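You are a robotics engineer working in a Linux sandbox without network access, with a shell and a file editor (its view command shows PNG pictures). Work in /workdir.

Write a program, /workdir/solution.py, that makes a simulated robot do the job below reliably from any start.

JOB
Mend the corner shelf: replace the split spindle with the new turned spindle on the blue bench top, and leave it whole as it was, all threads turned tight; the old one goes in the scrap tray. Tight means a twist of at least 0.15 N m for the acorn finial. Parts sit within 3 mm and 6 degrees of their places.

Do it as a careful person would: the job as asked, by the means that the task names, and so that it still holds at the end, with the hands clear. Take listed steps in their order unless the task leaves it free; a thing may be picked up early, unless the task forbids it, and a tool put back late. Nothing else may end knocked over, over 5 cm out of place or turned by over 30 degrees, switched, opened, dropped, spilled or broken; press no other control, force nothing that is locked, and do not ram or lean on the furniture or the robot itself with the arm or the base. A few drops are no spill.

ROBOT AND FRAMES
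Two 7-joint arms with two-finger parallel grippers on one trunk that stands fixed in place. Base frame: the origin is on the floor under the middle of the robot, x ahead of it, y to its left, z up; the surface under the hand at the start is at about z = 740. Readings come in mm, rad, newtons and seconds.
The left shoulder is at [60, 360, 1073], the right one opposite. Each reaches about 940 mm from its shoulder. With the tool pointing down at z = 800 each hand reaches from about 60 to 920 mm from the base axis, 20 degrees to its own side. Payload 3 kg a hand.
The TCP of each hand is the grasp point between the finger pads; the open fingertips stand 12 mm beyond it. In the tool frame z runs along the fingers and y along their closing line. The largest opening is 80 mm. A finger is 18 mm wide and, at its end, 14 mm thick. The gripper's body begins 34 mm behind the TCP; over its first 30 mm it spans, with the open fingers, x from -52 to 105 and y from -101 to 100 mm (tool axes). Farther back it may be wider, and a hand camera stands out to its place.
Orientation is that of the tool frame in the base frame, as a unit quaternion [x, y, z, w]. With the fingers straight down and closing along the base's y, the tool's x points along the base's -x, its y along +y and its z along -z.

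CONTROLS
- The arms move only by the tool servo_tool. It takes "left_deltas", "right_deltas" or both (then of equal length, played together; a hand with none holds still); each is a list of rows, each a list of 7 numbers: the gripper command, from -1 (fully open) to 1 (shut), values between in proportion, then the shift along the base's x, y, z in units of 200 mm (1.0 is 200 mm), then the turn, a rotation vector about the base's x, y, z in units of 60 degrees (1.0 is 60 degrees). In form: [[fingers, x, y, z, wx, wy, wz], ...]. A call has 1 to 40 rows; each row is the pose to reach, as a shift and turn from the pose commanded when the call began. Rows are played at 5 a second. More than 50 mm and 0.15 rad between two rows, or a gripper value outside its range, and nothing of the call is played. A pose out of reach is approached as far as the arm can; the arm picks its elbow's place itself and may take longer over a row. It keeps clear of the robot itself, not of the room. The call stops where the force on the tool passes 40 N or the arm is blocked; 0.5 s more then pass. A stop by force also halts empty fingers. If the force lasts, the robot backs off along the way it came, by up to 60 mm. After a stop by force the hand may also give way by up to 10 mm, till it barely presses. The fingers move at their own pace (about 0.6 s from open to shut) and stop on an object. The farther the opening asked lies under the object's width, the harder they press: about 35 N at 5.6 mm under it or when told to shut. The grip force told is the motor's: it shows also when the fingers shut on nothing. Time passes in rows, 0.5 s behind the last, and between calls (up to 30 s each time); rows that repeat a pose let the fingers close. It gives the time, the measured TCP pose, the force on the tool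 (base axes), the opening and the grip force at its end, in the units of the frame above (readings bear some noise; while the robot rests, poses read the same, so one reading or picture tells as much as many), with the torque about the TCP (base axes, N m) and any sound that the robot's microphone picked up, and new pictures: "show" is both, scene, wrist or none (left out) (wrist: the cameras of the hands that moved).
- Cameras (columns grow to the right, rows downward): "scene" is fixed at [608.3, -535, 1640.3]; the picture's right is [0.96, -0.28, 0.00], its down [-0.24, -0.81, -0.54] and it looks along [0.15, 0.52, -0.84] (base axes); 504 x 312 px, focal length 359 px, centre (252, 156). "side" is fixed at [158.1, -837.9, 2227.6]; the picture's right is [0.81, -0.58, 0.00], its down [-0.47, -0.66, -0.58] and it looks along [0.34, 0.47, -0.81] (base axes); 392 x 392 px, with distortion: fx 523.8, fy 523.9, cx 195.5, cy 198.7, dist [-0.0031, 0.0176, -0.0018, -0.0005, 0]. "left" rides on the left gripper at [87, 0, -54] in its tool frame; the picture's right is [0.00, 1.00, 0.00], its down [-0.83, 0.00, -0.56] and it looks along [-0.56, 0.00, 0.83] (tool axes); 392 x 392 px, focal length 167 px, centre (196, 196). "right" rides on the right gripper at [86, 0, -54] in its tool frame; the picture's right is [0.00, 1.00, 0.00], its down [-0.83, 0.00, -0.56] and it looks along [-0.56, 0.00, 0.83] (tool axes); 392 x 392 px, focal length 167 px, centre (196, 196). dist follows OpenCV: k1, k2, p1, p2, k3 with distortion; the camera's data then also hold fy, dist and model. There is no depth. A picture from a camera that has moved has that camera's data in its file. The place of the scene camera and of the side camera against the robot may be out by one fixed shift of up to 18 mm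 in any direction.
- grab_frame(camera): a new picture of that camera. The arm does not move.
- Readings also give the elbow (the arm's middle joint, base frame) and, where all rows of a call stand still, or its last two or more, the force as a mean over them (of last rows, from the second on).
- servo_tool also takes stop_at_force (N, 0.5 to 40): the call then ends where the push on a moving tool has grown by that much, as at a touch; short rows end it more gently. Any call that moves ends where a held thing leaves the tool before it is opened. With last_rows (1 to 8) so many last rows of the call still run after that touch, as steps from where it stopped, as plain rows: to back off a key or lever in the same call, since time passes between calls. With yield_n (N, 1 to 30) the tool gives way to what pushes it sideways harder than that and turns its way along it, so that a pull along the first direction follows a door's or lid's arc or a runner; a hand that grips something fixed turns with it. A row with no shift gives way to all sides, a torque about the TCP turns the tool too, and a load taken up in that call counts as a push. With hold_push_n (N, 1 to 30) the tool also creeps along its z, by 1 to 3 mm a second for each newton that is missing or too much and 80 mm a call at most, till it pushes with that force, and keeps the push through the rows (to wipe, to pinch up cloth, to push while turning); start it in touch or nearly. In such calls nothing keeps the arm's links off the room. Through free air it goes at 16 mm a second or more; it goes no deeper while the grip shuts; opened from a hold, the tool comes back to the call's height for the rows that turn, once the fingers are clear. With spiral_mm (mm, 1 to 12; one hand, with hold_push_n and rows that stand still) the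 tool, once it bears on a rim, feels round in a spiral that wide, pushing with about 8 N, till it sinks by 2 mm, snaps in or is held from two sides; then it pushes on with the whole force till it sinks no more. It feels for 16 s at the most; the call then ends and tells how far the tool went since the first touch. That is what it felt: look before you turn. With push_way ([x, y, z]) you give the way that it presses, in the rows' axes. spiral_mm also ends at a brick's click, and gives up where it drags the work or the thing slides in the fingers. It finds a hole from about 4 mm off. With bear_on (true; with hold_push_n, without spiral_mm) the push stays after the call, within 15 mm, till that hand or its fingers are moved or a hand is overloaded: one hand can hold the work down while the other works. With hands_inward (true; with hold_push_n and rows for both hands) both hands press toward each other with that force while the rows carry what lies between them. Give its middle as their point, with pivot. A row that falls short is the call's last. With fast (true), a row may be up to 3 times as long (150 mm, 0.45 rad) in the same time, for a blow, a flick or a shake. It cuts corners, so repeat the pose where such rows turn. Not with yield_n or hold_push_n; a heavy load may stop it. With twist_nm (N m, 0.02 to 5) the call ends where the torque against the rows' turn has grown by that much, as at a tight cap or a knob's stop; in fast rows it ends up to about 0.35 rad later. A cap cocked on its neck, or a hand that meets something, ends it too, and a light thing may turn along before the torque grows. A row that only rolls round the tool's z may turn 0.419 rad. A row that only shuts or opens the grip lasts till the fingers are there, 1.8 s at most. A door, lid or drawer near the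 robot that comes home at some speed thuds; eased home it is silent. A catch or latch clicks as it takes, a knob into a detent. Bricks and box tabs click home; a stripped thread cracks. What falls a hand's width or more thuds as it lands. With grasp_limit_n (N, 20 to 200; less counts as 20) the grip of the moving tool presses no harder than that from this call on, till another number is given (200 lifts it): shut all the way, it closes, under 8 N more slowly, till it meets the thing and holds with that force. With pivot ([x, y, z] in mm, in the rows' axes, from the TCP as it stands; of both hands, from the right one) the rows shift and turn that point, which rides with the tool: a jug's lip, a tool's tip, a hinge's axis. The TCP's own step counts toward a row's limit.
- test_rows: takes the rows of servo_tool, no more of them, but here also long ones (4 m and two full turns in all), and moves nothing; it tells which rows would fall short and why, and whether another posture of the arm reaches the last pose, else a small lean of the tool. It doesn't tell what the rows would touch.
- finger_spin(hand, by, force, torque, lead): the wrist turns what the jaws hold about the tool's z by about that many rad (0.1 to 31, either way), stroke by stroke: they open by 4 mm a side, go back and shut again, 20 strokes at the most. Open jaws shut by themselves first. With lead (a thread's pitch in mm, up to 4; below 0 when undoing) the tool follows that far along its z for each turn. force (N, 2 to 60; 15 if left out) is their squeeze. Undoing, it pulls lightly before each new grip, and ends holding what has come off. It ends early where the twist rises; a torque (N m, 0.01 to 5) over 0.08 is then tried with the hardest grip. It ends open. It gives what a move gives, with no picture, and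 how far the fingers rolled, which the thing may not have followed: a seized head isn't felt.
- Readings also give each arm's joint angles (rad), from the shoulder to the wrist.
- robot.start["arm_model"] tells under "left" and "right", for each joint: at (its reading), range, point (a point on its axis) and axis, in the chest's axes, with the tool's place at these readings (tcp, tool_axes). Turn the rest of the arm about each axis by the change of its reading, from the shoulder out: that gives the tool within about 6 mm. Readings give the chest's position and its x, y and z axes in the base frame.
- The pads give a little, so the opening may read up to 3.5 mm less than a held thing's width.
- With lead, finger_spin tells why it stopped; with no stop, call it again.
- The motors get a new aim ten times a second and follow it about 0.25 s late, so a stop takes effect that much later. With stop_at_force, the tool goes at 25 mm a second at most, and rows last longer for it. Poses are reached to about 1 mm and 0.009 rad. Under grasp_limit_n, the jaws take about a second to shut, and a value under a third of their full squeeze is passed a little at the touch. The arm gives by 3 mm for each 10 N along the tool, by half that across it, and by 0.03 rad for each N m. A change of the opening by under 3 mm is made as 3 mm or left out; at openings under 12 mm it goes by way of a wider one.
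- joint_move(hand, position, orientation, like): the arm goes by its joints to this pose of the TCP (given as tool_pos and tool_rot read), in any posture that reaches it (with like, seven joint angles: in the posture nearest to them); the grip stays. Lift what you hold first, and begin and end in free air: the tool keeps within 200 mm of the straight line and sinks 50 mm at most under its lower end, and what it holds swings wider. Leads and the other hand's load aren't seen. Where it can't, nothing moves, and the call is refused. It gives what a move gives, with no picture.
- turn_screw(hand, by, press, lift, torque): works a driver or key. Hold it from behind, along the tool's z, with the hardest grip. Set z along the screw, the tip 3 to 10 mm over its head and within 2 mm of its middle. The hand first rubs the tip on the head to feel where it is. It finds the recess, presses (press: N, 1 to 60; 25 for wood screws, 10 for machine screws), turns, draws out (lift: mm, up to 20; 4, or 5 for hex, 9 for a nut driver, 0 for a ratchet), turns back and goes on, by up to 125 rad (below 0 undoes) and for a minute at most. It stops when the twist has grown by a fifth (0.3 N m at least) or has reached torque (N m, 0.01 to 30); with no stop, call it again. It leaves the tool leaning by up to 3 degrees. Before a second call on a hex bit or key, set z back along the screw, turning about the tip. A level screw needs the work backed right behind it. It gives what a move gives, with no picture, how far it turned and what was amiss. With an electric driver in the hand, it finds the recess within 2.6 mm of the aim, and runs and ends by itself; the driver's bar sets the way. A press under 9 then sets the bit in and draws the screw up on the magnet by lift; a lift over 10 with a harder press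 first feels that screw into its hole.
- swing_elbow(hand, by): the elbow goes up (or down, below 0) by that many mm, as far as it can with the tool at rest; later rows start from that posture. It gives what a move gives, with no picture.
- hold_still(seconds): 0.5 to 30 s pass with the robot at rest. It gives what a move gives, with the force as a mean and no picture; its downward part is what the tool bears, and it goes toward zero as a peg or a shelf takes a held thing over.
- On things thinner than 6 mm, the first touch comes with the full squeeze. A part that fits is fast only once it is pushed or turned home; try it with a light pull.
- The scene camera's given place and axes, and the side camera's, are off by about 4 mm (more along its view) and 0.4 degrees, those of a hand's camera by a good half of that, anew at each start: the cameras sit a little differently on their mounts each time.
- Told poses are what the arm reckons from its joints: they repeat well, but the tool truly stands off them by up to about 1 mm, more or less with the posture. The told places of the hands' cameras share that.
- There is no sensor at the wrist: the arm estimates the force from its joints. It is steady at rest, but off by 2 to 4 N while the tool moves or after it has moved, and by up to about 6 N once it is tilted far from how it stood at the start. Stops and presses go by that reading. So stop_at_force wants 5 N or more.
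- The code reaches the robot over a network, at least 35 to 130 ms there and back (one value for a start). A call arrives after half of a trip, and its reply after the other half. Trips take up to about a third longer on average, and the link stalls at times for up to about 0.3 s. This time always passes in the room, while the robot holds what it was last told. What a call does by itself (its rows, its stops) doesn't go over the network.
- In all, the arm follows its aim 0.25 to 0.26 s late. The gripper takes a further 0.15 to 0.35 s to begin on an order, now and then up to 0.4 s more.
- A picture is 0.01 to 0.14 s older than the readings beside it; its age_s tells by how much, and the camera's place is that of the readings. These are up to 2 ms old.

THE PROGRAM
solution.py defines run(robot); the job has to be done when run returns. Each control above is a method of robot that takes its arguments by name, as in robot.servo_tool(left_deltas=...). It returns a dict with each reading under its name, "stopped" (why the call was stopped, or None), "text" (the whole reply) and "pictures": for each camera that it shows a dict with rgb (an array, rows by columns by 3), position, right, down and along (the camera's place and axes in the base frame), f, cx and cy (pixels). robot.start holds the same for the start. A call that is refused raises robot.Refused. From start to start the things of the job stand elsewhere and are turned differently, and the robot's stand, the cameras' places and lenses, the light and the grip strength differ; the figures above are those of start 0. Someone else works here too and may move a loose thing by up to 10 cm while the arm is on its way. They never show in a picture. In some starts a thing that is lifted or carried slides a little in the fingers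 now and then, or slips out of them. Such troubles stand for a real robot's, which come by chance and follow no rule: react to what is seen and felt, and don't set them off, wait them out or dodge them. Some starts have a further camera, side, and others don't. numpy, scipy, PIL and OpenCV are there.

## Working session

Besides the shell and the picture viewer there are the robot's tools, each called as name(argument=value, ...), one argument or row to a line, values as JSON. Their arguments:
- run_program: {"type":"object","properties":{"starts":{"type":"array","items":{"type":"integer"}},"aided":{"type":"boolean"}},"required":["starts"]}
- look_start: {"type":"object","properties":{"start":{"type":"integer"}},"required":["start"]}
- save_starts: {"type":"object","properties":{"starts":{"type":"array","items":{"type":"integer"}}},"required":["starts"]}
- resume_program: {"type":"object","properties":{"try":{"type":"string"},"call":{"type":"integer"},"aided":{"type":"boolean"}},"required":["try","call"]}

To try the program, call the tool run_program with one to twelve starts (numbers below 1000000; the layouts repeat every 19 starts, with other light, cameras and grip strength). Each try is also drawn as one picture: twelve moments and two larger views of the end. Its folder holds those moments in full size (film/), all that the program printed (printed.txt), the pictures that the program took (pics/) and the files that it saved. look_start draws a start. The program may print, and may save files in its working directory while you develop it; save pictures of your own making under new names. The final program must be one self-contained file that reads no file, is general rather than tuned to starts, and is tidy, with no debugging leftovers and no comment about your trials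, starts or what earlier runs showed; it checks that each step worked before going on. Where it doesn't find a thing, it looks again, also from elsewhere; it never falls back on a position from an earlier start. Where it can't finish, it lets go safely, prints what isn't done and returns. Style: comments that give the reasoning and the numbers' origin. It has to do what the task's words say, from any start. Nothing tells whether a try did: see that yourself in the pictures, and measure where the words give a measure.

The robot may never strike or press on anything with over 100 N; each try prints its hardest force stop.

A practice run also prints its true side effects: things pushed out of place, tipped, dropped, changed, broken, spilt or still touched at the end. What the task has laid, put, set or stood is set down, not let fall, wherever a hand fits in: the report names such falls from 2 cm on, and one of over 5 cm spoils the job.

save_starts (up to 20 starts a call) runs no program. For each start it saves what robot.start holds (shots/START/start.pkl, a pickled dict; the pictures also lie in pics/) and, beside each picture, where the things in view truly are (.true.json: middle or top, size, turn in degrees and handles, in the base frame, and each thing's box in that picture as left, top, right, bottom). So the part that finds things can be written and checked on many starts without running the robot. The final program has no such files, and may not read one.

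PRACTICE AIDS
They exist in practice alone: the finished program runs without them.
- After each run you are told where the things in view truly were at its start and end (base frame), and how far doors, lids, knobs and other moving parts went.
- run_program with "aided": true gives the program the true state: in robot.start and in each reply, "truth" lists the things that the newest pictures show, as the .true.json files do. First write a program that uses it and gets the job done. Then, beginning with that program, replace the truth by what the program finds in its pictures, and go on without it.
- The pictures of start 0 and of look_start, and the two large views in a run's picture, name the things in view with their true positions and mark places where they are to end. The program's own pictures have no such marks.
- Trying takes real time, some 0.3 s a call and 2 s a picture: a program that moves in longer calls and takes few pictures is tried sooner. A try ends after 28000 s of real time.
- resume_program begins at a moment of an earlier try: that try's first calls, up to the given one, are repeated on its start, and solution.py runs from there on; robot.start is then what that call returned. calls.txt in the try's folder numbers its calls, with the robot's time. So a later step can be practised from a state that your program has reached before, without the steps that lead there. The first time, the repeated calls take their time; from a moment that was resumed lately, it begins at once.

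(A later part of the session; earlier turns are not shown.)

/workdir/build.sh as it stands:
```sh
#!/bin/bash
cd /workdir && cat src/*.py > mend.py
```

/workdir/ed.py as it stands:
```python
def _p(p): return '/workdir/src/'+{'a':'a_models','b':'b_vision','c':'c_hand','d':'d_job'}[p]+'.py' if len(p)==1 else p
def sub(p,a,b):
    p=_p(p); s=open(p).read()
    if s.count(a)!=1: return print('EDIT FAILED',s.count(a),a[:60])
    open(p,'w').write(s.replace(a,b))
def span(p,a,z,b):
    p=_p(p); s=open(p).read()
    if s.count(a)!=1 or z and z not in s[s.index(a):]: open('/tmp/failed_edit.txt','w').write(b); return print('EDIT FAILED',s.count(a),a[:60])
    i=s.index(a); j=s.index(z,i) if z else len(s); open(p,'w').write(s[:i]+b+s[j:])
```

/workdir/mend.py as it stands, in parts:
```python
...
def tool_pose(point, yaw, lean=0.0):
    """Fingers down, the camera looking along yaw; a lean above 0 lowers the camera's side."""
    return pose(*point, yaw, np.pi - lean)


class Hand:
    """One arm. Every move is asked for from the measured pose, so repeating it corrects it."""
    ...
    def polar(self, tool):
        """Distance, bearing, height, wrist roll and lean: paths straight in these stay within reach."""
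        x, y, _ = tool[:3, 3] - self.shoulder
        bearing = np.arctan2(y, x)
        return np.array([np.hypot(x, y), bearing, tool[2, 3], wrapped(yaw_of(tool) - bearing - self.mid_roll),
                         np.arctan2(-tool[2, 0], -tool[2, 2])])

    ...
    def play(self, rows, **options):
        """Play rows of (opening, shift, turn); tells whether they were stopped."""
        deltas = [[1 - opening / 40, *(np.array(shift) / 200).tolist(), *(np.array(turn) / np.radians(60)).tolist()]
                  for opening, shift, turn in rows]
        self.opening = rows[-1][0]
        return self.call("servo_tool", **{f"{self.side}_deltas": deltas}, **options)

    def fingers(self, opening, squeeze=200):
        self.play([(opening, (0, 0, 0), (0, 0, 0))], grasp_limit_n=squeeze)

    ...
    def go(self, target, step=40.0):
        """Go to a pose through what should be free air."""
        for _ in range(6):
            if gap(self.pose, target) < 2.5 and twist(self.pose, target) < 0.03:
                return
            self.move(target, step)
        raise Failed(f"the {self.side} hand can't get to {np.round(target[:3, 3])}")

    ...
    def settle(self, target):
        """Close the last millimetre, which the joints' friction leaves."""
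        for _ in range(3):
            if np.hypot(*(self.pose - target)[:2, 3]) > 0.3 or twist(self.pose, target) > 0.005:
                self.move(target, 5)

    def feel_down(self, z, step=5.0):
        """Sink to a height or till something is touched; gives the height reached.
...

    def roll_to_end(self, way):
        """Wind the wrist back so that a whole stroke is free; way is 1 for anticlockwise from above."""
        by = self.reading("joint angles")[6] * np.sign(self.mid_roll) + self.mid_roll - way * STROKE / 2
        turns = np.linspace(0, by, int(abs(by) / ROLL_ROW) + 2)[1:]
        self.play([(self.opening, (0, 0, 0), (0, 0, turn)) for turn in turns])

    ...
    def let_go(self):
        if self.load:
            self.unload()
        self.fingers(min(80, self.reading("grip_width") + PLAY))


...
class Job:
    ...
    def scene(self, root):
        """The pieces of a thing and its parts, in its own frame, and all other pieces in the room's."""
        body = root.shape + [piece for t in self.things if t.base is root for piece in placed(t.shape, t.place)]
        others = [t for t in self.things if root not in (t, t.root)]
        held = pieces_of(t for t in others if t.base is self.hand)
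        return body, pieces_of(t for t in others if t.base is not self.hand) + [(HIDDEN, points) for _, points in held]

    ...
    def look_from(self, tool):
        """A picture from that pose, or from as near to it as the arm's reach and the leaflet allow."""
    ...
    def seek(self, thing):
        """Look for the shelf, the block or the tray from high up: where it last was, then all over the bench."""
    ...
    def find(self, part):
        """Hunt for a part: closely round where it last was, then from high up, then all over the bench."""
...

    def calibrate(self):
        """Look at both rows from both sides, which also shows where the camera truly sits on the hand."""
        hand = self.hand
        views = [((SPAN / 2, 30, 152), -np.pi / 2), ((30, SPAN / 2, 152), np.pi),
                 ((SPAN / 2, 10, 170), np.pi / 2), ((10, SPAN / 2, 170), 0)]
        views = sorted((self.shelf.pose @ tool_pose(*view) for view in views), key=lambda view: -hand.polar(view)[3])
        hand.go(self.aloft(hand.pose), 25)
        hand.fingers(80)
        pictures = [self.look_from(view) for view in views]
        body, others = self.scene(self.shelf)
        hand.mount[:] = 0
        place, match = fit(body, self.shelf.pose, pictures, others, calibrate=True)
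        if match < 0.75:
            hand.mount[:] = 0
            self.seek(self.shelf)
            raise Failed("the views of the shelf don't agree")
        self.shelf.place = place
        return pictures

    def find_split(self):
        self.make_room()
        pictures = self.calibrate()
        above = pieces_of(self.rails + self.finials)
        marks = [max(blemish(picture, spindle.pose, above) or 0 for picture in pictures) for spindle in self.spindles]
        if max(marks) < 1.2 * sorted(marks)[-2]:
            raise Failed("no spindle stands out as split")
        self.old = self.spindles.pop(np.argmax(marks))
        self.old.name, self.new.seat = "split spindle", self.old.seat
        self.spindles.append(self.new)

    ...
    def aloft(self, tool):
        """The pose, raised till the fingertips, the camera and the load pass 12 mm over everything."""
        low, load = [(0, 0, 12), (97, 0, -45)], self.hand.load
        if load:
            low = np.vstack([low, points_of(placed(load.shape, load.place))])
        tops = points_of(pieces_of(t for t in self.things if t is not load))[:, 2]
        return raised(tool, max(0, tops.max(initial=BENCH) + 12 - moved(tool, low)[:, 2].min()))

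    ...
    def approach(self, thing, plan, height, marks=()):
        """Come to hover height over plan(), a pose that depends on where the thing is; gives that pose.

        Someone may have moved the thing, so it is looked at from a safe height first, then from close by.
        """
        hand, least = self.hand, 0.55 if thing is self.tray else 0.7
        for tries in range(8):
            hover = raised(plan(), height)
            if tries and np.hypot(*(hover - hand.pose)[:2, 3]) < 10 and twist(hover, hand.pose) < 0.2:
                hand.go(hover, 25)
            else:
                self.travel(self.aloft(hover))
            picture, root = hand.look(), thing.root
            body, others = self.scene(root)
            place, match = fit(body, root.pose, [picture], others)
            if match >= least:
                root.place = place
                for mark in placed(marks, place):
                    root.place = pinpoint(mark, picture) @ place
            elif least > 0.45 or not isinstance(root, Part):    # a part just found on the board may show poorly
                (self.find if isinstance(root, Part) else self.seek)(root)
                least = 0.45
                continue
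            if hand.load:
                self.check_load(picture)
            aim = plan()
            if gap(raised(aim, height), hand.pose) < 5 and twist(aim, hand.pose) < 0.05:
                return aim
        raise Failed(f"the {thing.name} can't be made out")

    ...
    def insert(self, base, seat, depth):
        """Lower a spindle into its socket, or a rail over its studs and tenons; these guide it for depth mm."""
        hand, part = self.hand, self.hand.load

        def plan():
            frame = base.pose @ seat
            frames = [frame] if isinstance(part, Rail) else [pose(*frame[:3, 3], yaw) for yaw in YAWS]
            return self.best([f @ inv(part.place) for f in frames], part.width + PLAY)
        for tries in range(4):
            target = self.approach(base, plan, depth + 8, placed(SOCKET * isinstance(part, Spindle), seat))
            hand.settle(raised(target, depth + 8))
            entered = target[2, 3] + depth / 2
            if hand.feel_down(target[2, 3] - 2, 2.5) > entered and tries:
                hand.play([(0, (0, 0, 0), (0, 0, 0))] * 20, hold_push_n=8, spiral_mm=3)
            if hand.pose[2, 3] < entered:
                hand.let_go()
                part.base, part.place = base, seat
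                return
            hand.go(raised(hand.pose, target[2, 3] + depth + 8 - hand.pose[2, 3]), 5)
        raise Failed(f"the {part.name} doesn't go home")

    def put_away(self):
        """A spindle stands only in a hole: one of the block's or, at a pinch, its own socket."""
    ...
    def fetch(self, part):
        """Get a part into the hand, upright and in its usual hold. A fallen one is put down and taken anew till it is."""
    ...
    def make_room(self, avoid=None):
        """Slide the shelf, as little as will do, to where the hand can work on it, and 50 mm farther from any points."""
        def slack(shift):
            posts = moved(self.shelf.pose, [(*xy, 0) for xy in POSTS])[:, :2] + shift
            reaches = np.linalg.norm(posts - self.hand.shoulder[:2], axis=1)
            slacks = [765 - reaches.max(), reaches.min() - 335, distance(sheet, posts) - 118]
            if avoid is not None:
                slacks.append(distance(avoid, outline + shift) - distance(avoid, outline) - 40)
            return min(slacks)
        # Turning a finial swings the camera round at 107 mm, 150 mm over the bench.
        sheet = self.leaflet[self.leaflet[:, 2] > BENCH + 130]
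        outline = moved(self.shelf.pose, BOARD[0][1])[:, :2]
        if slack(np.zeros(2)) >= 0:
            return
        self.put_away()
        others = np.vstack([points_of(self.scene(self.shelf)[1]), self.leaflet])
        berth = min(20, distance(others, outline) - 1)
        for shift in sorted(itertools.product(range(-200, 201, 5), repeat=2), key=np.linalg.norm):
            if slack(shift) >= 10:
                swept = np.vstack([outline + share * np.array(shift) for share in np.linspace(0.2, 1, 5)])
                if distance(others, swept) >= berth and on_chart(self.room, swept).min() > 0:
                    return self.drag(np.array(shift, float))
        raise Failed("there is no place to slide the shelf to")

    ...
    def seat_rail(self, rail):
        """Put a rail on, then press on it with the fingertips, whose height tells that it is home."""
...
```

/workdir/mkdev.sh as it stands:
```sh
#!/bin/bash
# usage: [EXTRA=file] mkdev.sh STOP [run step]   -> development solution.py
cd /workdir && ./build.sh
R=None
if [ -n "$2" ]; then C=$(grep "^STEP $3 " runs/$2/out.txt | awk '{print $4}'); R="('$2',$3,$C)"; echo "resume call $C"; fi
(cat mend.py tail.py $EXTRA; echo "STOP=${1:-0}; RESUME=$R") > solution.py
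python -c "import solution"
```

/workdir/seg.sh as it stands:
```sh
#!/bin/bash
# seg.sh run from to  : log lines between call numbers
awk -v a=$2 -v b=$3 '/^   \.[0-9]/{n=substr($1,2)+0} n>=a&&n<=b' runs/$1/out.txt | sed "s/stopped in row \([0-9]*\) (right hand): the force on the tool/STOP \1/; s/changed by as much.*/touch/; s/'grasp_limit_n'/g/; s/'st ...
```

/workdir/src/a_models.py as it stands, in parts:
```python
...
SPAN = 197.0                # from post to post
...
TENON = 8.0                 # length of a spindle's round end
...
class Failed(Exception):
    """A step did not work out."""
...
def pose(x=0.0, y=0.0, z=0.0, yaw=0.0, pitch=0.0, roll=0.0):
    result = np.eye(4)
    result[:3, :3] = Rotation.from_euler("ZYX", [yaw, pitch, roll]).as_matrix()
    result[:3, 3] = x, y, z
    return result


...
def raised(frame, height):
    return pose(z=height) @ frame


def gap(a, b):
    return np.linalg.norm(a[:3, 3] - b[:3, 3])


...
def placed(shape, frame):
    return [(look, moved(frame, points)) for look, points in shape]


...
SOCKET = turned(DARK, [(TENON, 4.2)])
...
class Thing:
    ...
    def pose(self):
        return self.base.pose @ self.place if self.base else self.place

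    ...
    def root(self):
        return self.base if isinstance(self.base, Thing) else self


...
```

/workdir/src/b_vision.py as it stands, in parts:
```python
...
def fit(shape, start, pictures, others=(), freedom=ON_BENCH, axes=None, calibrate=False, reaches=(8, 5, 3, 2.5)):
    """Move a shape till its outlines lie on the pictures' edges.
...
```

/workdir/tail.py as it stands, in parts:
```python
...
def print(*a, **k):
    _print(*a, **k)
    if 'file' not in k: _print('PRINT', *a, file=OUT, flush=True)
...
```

```bash
cd /workdir && python - <<'E'
from ed import *
span('d','    def calibrate(self):','    def find_split','''    def measure_shelf(self, calibrate=False):
        """Look at both rows from both sides. Such views can also show where the camera truly sits on the hand."""
        hand = self.hand
        views = [((SPAN / 2, 30, 152), -np.pi / 2), ((30, SPAN / 2, 152), np.pi),
                 ((SPAN / 2, 10, 170), np.pi / 2), ((10, SPAN / 2, 170), 0)]
        views = sorted((self.shelf.pose @ tool_pose(*view) for view in views), key=lambda view: hand.polar(view)[3],
                       reverse=bool(hand.polar(hand.pose)[3] > 0))
        self.put_away()
        hand.go(self.aloft(hand.pose), 25)
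        hand.fingers(80)
        pictures = [self.look_from(view) for view in views]
        body, others = self.scene(self.shelf)
        mount = hand.mount.copy()
        place, match = fit(body, self.shelf.pose, pictures, others, calibrate=calibrate)
        if match < 0.7:
            hand.mount[:] = mount
            self.seek(self.shelf)
            raise Failed("the views of the shelf don't agree")
        self.shelf.place = place
        return pictures

''')
sub('d','''        pictures = self.calibrate()
        above''','''        pictures = self.measure_shelf(calibrate=True)
        above''')
sub('d','pictures = self.calibrate()','pictures = self.measure_shelf()')
sub('d','''            if match >= least:
                root.place = place''','''            if isinstance(hand.load, Rail):     # it hides its own row, so the shelf was measured beforehand
                if match < 0.45 or gap(place, root.pose) > 5:
                    raise Failed("the shelf isn't where it was")
            elif match >= least:
                root.place = place''')
span('d','        for tries in range(4):\n            target = self.approach(base','        raise Failed(f"the {part.name} doesn\'t go home','''        for tries in range(3):
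            target = self.approach(base, plan, depth + 8, placed(SOCKET * isinstance(part, Spindle), seat))
            hand.settle(raised(target, depth + 8))
            if tries:
                hand.go(raised(target, depth + 1), 3)
                hand.wiggle(depth / 4 + 1)
            if hand.feel_down(target[2, 3] - 2, 2.5) < target[2, 3] + depth / 2:
                hand.let_go()
                part.base, part.place = base, seat
                return
            hand.go(raised(hand.pose, target[2, 3] + depth + 8 - hand.pose[2, 3]), 5)
''')
sub('c','    def roll_to_end(','''    def wiggle(self, sink):
        """Sink slowly, circling and swivelling, so that each hole that is up to 3 mm off passes over its pin."""
        rows = [(0, (2 * np.cos(0.8 * k), 2 * np.sin(0.8 * k), -sink * k / 39), (0, 0, 0.015 * np.sin(0.35 * k)))
                for k in range(39)]
        self.play(rows + [(0, (0, 0, -sink), (0, 0, 0))], stop_at_force=20)

    def roll_to_end(''')
sub('d','''        self.make_room()
        if not (isinstance(part, Finial) and''','''        self.make_room()
        if isinstance(part, Rail) and not part.lost:
            self.measure_shelf()
        if not (isinstance(part, Finial) and''')
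sub('d','''        raise Failed("there is no place to slide the shelf to")''','''        self.seek(self.shelf)
        raise Failed("there is no place to slide the shelf to")''')
E
cat > drill2.py <<'E'


# ---- insertion drill with aiming errors (development only)
def steps(self):
    for k in range(RESUME[1] - 1): yield "skip", None
    chance = np.random.default_rng(SEED)
    def trial(part, e):
        if self.hand.load: self.put_away()
        if part.lost: self.find(part)
        self.measure_shelf(); true = self.shelf.place
        self.fetch(part)
        self.shelf.place = true @ part.seat @ pose(e[0], e[1], 0, e[2] / 100) @ inv(part.seat)
        COUNT[0] = 0
        try:
            self.seat_rail(part) if isinstance(part, Rail) else self.insert(self.shelf, part.seat, TENON)
            print(part.name, e, 'ok', COUNT[0])
        except Failed as f: print(part.name, e, f, COUNT[0])
        self.shelf.place = true
    for e in ERRORS: yield "trial", lambda: trial(PART(self), e)
Job.steps = steps
COUNT = [0]; SEED = 0; _wiggle = Hand.wiggle
def wiggle(self, s): COUNT[0] += 1; _wiggle(self, s)
Hand.wiggle = wiggle
PART = lambda job: job.rails[1]
ERRORS = [(0,0,0), (0,1.3,1.3), (1,0,0), (0,1,0), (2,0,0), (-2,0,0), (0,2,0), (0,0,2), (0,-1.5,1.5), (1.5,-1.5,-1), (-3,0,0), (0,0,-3)]
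E
EXTRA=drill2.py ./mkdev.sh 0 027_start10 11
```

```text
resume call 247
```

resume_program(
  try="027_start10",
  call=247,
  aided=true,
)

```text
start 10: the program ran to its end; ended at 1125 s after 389 calls; force stops 0; side effects: none; picture: runs/028_start10/film.png
truly, at the start (base frame, mm): galleried corner shelf middle [506.0, -24.0, 793.0], turned -147.0 degrees; turned spindle middle [494.0, 89.0, 790.0], turned -147.0 degrees; turned spindle middle [665.0, -310.0, 789.0], turned -90.0 degrees; turned spindle middle [412.0, 35.0, 790.0], turned -147.0 degrees; turned spindle middle [563.0, 74.0, 790.0], turned -147.0 degrees; turned spindle middle [590.0, 33.0, 790.0], turned -147.0 degrees; turned spindle middle [617.0, -8.0, 790.0], turned -147.0 degrees; lower gallery rail middle [451.0, 61.0, 829.0], turned -147.0 degrees; upper gallery rail middle [591.0, 31.0, 829.0], turned -57.0 degrees; acorn finial middle [536.0, 116.0, 857.0], turned -147.0 degrees; acorn finial middle [371.0, 8.0, 857.0], turned -147.0 degrees; acorn finial middle [643.0, -49.0, 857.0], turned -147.0 degrees; split spindle middle [453.0, 62.0, 790.0], turned -147.0 degrees; scrap tray top [809.0, 50.0, 744.0], turned 36.0 degrees
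truly, at the end (base frame, mm): galleried corner shelf middle [506.0, -24.0, 793.0], turned -146.0 degrees; turned spindle middle [492.0, 89.0, 790.0], turned -146.0 degrees; turned spindle middle [451.0, 62.0, 790.0], turned -50.0 degrees; turned spindle middle [411.0, 34.0, 790.0], turned -146.0 degrees; turned spindle middle [561.0, 76.0, 790.0], turned -147.0 degrees; turned spindle middle [588.0, 35.0, 790.0], turned -147.0 degrees; turned spindle middle [616.0, -5.0, 790.0], turned -147.0 degrees; lower gallery rail middle [449.0, 60.0, 829.0], turned -146.0 degrees; upper gallery rail middle [591.0, 34.0, 837.0], turned -57.0 degrees; acorn finial middle [525.0, -175.0, 759.0], turned 104.0 degrees; acorn finial middle [400.0, 200.0, 759.0], turned 117.0 degrees; acorn finial middle [451.0, -150.0, 759.0], turned 137.0 degrees; split spindle middle [797.0, 45.0, 752.0], turned -60.0 degrees; scrap tray top [809.0, 51.0, 744.0], turned 36.0 degrees
upper rail (0, 0, 0) the upper rail doesn't sit down on its posts 0
upper rail (0, 1.3, 1.3) the upper rail doesn't sit down on its posts 0
upper rail (1, 0, 0) ok 0
upper rail (0, 1, 0) ok 0
upper rail (2, 0, 0) ok 1
upper rail (-2, 0, 0) ok 1
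upper rail (0, 2, 0) the upper rail doesn't sit down on its posts 1
Trying to trial: the views of the shelf don't agree
Trying to trial: the views of the shelf don't agree
Trying to trial: the views of the shelf don't agree
Trying to trial: the views of the shelf don't agree
Trying to trial: the views of the shelf don't agree
Trying to trial: the views of the shelf don't agree
Not done: trial; fit the upper rail; fit the first finial; fit the corner finial; fit the third finial
```

```bash
cd /workdir && cat > sg.sh <<'E'
#!/bin/bash
./seg.sh $1 $2 $3 ${4:-150} | awk '/fit@.*held/{k=$1; if(k==last) next; last=k} {print}' | sed 's/ q3 [-0-9.]* q7 [-0-9.]*//'
E
chmod +x sg.sh; ./sg.sh 028_start10 247 300; echo ...; grep -n "PRINT\|fit@.* shelf\|hunt@" runs/028_start10/out.txt | cut -c1-130 | head -60
```

```text
 .248 486s r 1 [455.7, 64.8, 850.6] F [-0.9, -0.9, 1.9] w 22.0 0.0 {g: 200} 
 .249 486s r 2 [455.6, 64.9, 868.8] F [-0.5, -3.3, 0.4] w 22.0 0.0 
 .250 488s r 1 [455.8, 64.8, 868.8] F [0.6, -2.4, 1.1] w 79.8 0.0 {g: 200} 
 .251 490s r 5 [578.3, 30.7, 910.3] F [0.3, -2.5, 0.2] w 79.8 0.1 
 .253 493s r 13 [467.2, 37.7, 891.6] F [0.7, -4.2, -0.7] w 79.8 0.0 
 .255 496s r 13 [561.9, 19.3, 892.0] F [-2.0, -1.0, 0.1] w 79.8 0.0 
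 .257 499s r 13 [456.0, 55.1, 910.2] F [-0.5, -3.1, -0.6] w 79.8 0.0 
 fit@5 shelf 0.9 [ 531.84 117.42 740. -146.23] err [-0.88 0.22 0.14] 
 .259 502s r 10 [465.1, -243.4, 868.6] F [-0.6, -4.4, -1.0] w 79.8 0.0 
 fit@13 rail 0.9 [ 469.39 -246.12 741.01 -29.81] err (([-0.83, 0.82, 0.99]), 'tilt', 0.5, 0) 
 .261 504s r 4 [464.2, -243.4, 805.3] F [0.5, -4.2, 1.6] w 79.8 0.0 
 fit@15 rail 0.86 [ 469.83 -246.51 741.01 -29.81] err (([-0.39, 0.42, 0.99]), 'tilt', 0.5, 0) 
 .263 505s r 1 [464.1, -243.4, 805.3] F [0.5, -4.2, 1.7] w 46.0 0.1 {g: 200} 
 .264 508s r 10 [464.0, -243.5, 756.4] F [1.3, -1.2, 0.3] w 46.0 0.0 {saf: 6} 
 .265 509s r 2 [464.2, -243.6, 757.6] F [0.8, -0.4, -0.3] w 46.0 0.0 
 .266 510s r 2 [465.0, -244.0, 757.8] F [0.5, -0.3, -0.5] w 46.0 0.0 
 .267 511s r 2 [465.0, -244.0, 756.7] F [-0.5, 0.0, -1.0] w 46.0 0.0 
 .268 512s r 1 [464.9, -243.5, 756.5] F [1.8, -2.4, -0.3] w 23.9 38.8 {g: 200} 
 .269 514s r 4 [465.1, -243.3, 768.7] F [-1.3, -2.0, -0.2] w 23.9 39.0 
 inhand@23 upper gallery rail [-7.9 0.3 7.6] tilt 0
 fit@23 held rail 0.89 [-6.02 0.44 15.91] err (([0.1 , 0.15, 0.76]), 'tilt', 0.3, 0) 
 .271 515s r 4 [464.3, -243.8, 788.7] F [-0.5, -2.8, 0.2] w 23.9 39.2 
 .272 517s r 5 [464.9, -243.6, 873.7] F [0.3, -1.8, 1.3] w 23.9 39.1 
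 .273 519s r 8 [654.7, -66.5, 872.8] F [-0.6, -3.1, 0.7] w 23.9 39.0 
 .274 521s r 5 [583.7, 39.9, 872.6] F [-1.3, -2.2, -2.9] w 23.9 39.3 
 inhand@28 upper gallery rail [-8.2 -0.2 7.5] tilt 0
 fit@28 shelf 1.0 [ 531.37 117.92 740. -146.01] err [-1.01 0.66 0.35] 
 fit@28 held rail 0.73 [-5.72 -0.09 17.07] err (([-0.22, 0.58, -0.56]), 'tilt', 0.4, 0) 
 .276 524s r 2 [583.1, 40.3, 870.4] F [-0.8, -2.8, -2.0] w 23.9 39.1 
 .277 525s r 2 [584.1, 39.9, 870.7] F [0.5, -2.1, -2.3] w 23.9 39.3 
 .278 526s r 2 [583.0, 40.3, 869.3] F [0.6, -3.3, -0.9] w 23.9 38.8 
 .279 529s r 14 [583.0, 40.5, 844.0] F [-0.6, -2.0, 1.3] w 23.9 38.9 {saf: 6} STOP 13 touch
 .280 530s r 4 [583.7, 40.3, 842.0] F [-0.4, -3.1, 2.4] w 23.9 39.5 {saf: 6} STOP 4 touch
 .281 531s r 3 [583.4, 40.7, 842.2] F [0.6, -2.3, -1.6] w 23.9 38.7 {saf: 6} STOP 3 touch
 .282 532s r 1 [583.3, 40.7, 842.2] F [0.4, -2.1, -1.2] w 46.0 0.1 {g: 200} 
 .283 534s r 3 [583.3, 40.4, 868.0] F [-1.2, -1.0, -0.1] w 46.0 0.1 
 .284 535s r 1 [583.2, 40.3, 867.7] F [-0.3, -2.3, 0.1] w 0.0 30.0 {g: 200} 
 .285 538s r 11 [583.3, 40.2, 856.2] F [1.2, -2.0, 0.9] w 0.0 30.2 {saf: 6} STOP 9 touch
 .286 539s r 5 [583.2, 40.2, 856.2] F [2.2, -2.1, 0.4] w 0.0 29.7 {saf: 6} STOP 3 touch
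PRINT upper rail (0, 0, 0) the upper rail doesn't sit down on its posts 0
STEP 12 call 286 real 63: trial
 .287 540s r 1 [583.2, 40.3, 856.3] F [1.9, -2.3, 0.9] w 22.0 0.1 {g: 200} 
 .288 541s r 2 [582.7, 40.2, 869.0] F [0.0, -1.6, 1.1] w 22.0 0.1 
 .289 542s r 1 [582.7, 40.3, 869.0] F [0.0, -1.4, 1.1] w 79.4 0.1 {g: 200} 
 .290 544s r 2 [573.5, 53.9, 889.4] F [0.1, -1.7, -0.2] w 79.4 0.2 
 .292 547s r 13 [567.1, 18.6, 890.4] F [-0.3, -1.6, 0.0] w 79.4 0.0 
 .294 550s r 13 [602.5, 13.8, 890.2] F [-1.3, -1.5, 0.5] w 79.4 0.0 
 .296 553s r 13 [607.7, 49.0, 889.8] F [0.2, -3.8, 1.1] w 79.4 0.1 
 fit@44 shelf 0.58 [ 532.15 117.5 740. -146.31] err [-0.72 0.19 -0.07] 
 fit@44 tray 0.52 [811.11 48.33 740. 36. ] err (([ 2.11, -2.67, 0. ]), 'tilt', 0.0, 0) 
 fit@44 acorn 0.97 [ 450.62 -149.8 740.06 -172.12] err (([-0.28, 0.24, 0.06]), 'tilt', 0.3, 0) 
 fit@44 acorn 1.0 [ 525.14 -174.66 740.02 154.06] err (([0.13, 0.38, 0.02]), 'tilt', 0.1, 0) 
 hunt@44 upper rail 0.75 [586.21 36.08 824.65 -55.82] err (([-0.12, 0.34, -0.45]), 'tilt', 3.5, 3) 11s
 .298 566s r 1 [607.7, 49.0, 889.9] F [0.3, -3.7, 1.0] w 79.4 0.0 {g: 200} 
 .299 568s r 3 [578.4, 30.4, 909.3] F [-0.3, -2.0, -1.6] w 79.4 0.1 
...
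9:  fit@5  shelf 0.9 [ 531.84  117.42  740.   -146.23] err [-0.88  0.22  0.14] 
28:  fit@28  shelf 1.0 [ 531.37  117.92  740.   -146.01] err [-1.01  0.66  0.35] 
68:PRINT upper rail (0, 0, 0) the upper rail doesn't sit down on its posts 0
77:  fit@44  shelf 0.58 [ 532.15  117.5   740.   -146.31] err [-0.72  0.19 -0.07] 
81:  hunt@44 upper rail 0.75 [586.21  36.08 824.65 -55.82] err (array([-0.12,  0.34, -0.45]), 'tilt', 3.5, 3) 11s
87:  fit@53  shelf 0.92 [ 531.9   117.74  740.   -146.13] err [-0.7   0.37  0.1 ] 
89:  fit@61  shelf 0.89 [ 531.72  117.7   740.   -146.29] err [-1.13  0.38 -0.06] 
98:  fit@69  shelf 1.0 [ 531.65  117.69  739.79 -146.36] err [-1.28  0.39 -0.05] 
131:  fit@73  shelf 1.0 [ 530.99  118.01  740.   -145.94] err [-1.29  0.58  0.37] 
172:PRINT upper rail (0, 1.3, 1.3) the upper rail doesn't sit down on its posts 0
181:  fit@90  shelf 0.61 [ 532.06  117.63  740.   -146.33] err [-0.82  0.46  0.03] 
185:  hunt@90 upper rail 0.74 [588.64  35.88 833.36 -55.68] err (array([-0.79,  0.17, -0.47]), 'tilt', 6.9, 7) 13s
191:  fit@99  shelf 0.87 [ 532.18  117.54  740.   -146.23] err [-0.55  0.35  0.13] 
204:  fit@116  shelf 1.0 [ 530.98  117.92  740.   -145.98] err [-1.37  0.51  0.33] 
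241:PRINT upper rail (1, 0, 0) ok 0
250:  fit@129  shelf 0.91 [ 532.34  117.46  740.   -146.17] err [-0.29  0.24  0.19] 
252:  fit@137  shelf 0.85 [ 532.87  117.12  740.   -146.12] err [ 0.32 -0.11  0.25] 
261:  fit@145  shelf 0.86 [ 533.71  117.41  738.18 -145.56] err [2.04 0.02 0.81] 
293:  fit@148  shelf 0.74 [ 533.17  117.3   740.   -145.67] err [ 1.33 -0.07  0.7 ] 
324:  fit@150  shelf 0.75 [ 533.37  117.37  740.   -145.67] err [ 1.53 -0.    0.7 ] 
362:PRINT upper rail (0, 1, 0) ok 0
371:  fit@164  shelf 0.91 [ 532.32  117.6   740.   -146.1 ] err [-0.34  0.36  0.27] 
373:  fit@172  shelf 0.9 [ 532.48  118.41  740.   -146.11] err [-0.19  1.18  0.26] 
382:  fit@180  shelf 1.0 [ 532.37  118.51  740.97 -146.14] err [-0.22  1.29  0.22] 
414:  fit@183  shelf 1.0 [ 531.19  117.61  740.   -146.07] err [-1.29  0.36  0.29] 
445:  fit@185  shelf 1.0 [ 531.22  117.67  740.   -146.11] err [-1.32  0.44  0.25] 
482:  fit@193  shelf 1.0 [ 531.13  117.57  740.   -145.93] err [-1.12  0.27  0.44] 
521:PRINT upper rail (2, 0, 0) ok 1
530:  fit@208  shelf 0.92 [ 534.27  115.88  740.   -146.26] err [-0.33  0.4   0.27] 
532:  fit@216  shelf 0.84 [ 534.6   115.49  740.   -146.08] err [ 0.29 -0.05  0.45] 
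541:  fit@224  shelf 0.83 [ 535.46  115.39  737.58 -145.86] err [ 1.5  -0.21  0.67] 
573:  fit@227  shelf 0.74 [ 534.96  115.55  740.   -145.84] err [ 1.03 -0.06  0.69] 
604:  fit@229  shelf 0.76 [ 535.05  115.75  740.   -145.83] err [1.14 0.14 0.71] 
639:  fit@235  shelf 0.77 [ 535.21  115.8   740.   -145.74] err [ 1.24 -0.12  0.49] 
678:PRINT upper rail (-2, 0, 0) ok 1
687:  fit@250  shelf 0.92 [ 532.18  117.05  740.   -145.93] err [-0.26  0.34  0.16] 
689:  fit@258  shelf 0.97 [ 532.32  117.45  740.   -146.  ] err [-0.25  0.77  0.08] 
698:  fit@266  shelf 1.0 [ 532.24  117.52  740.68 -145.99] err [-0.16  0.83  0.1 ] 
704:  fit@270  shelf 1.0 [ 531.28  116.76  740.   -145.89] err [-0.97  0.04  0.2 ] 
741:  fit@278  shelf 1.0 [ 531.43  117.32  740.   -145.77] err [-0.63  0.57  0.32] 
784:PRINT upper rail (0, 2, 0) the upper rail doesn't sit down on its posts 1
793:  fit@297  shelf 0.6 [ 531.91  117.12  740.   -145.68] err [-0.77  0.21  0.17] 
797:  hunt@297 upper rail 0.78 [588.86  36.8  828.29 -56.51] err (array([-0.6 ,  0.59,  0.1 ]), 'tilt', 4.5, 5) 9s
803:  fit@306  shelf 0.59 [ 532.13  117.01  740.   -145.66] err [-0.52  0.09  0.19] 
806:PRINT Trying to trial: the views of the shelf don't agree
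812:  fit@317  shelf 0.6 [ 532.01  117.02  740.   -145.64] err [-0.6   0.09  0.22] 
816:PRINT Trying to trial: the views of the shelf don't agree
822:  fit@329  shelf 0.6 [ 532.2   116.89  740.   -145.66] err [-0.44 -0.03  0.2 ] 
826:PRINT Trying to trial: the views of the shelf don't agree
835:  fit@344  shelf 0.59 [ 532.01  116.91  740.   -145.64] err [-0.6  -0.01  0.22] 
839:PRINT Trying to trial: the views of the shelf don't agree
848:  fit@359  shelf 0.6 [ 532.2   116.8   740.   -145.68] err [-0.47 -0.11  0.18] 
852:PRINT Trying to trial: the views of the shelf don't agree
861:  fit@374  shelf 0.6 [ 532.13  116.93  740.   -145.62] err [-0.46 -0.    0.24] 
865:PRINT Trying to trial: the views of the shelf don't agree
874:PRINT Not done: trial; fit the upper rail; fit the first finial; fit the corner finial; fit the third finial
```

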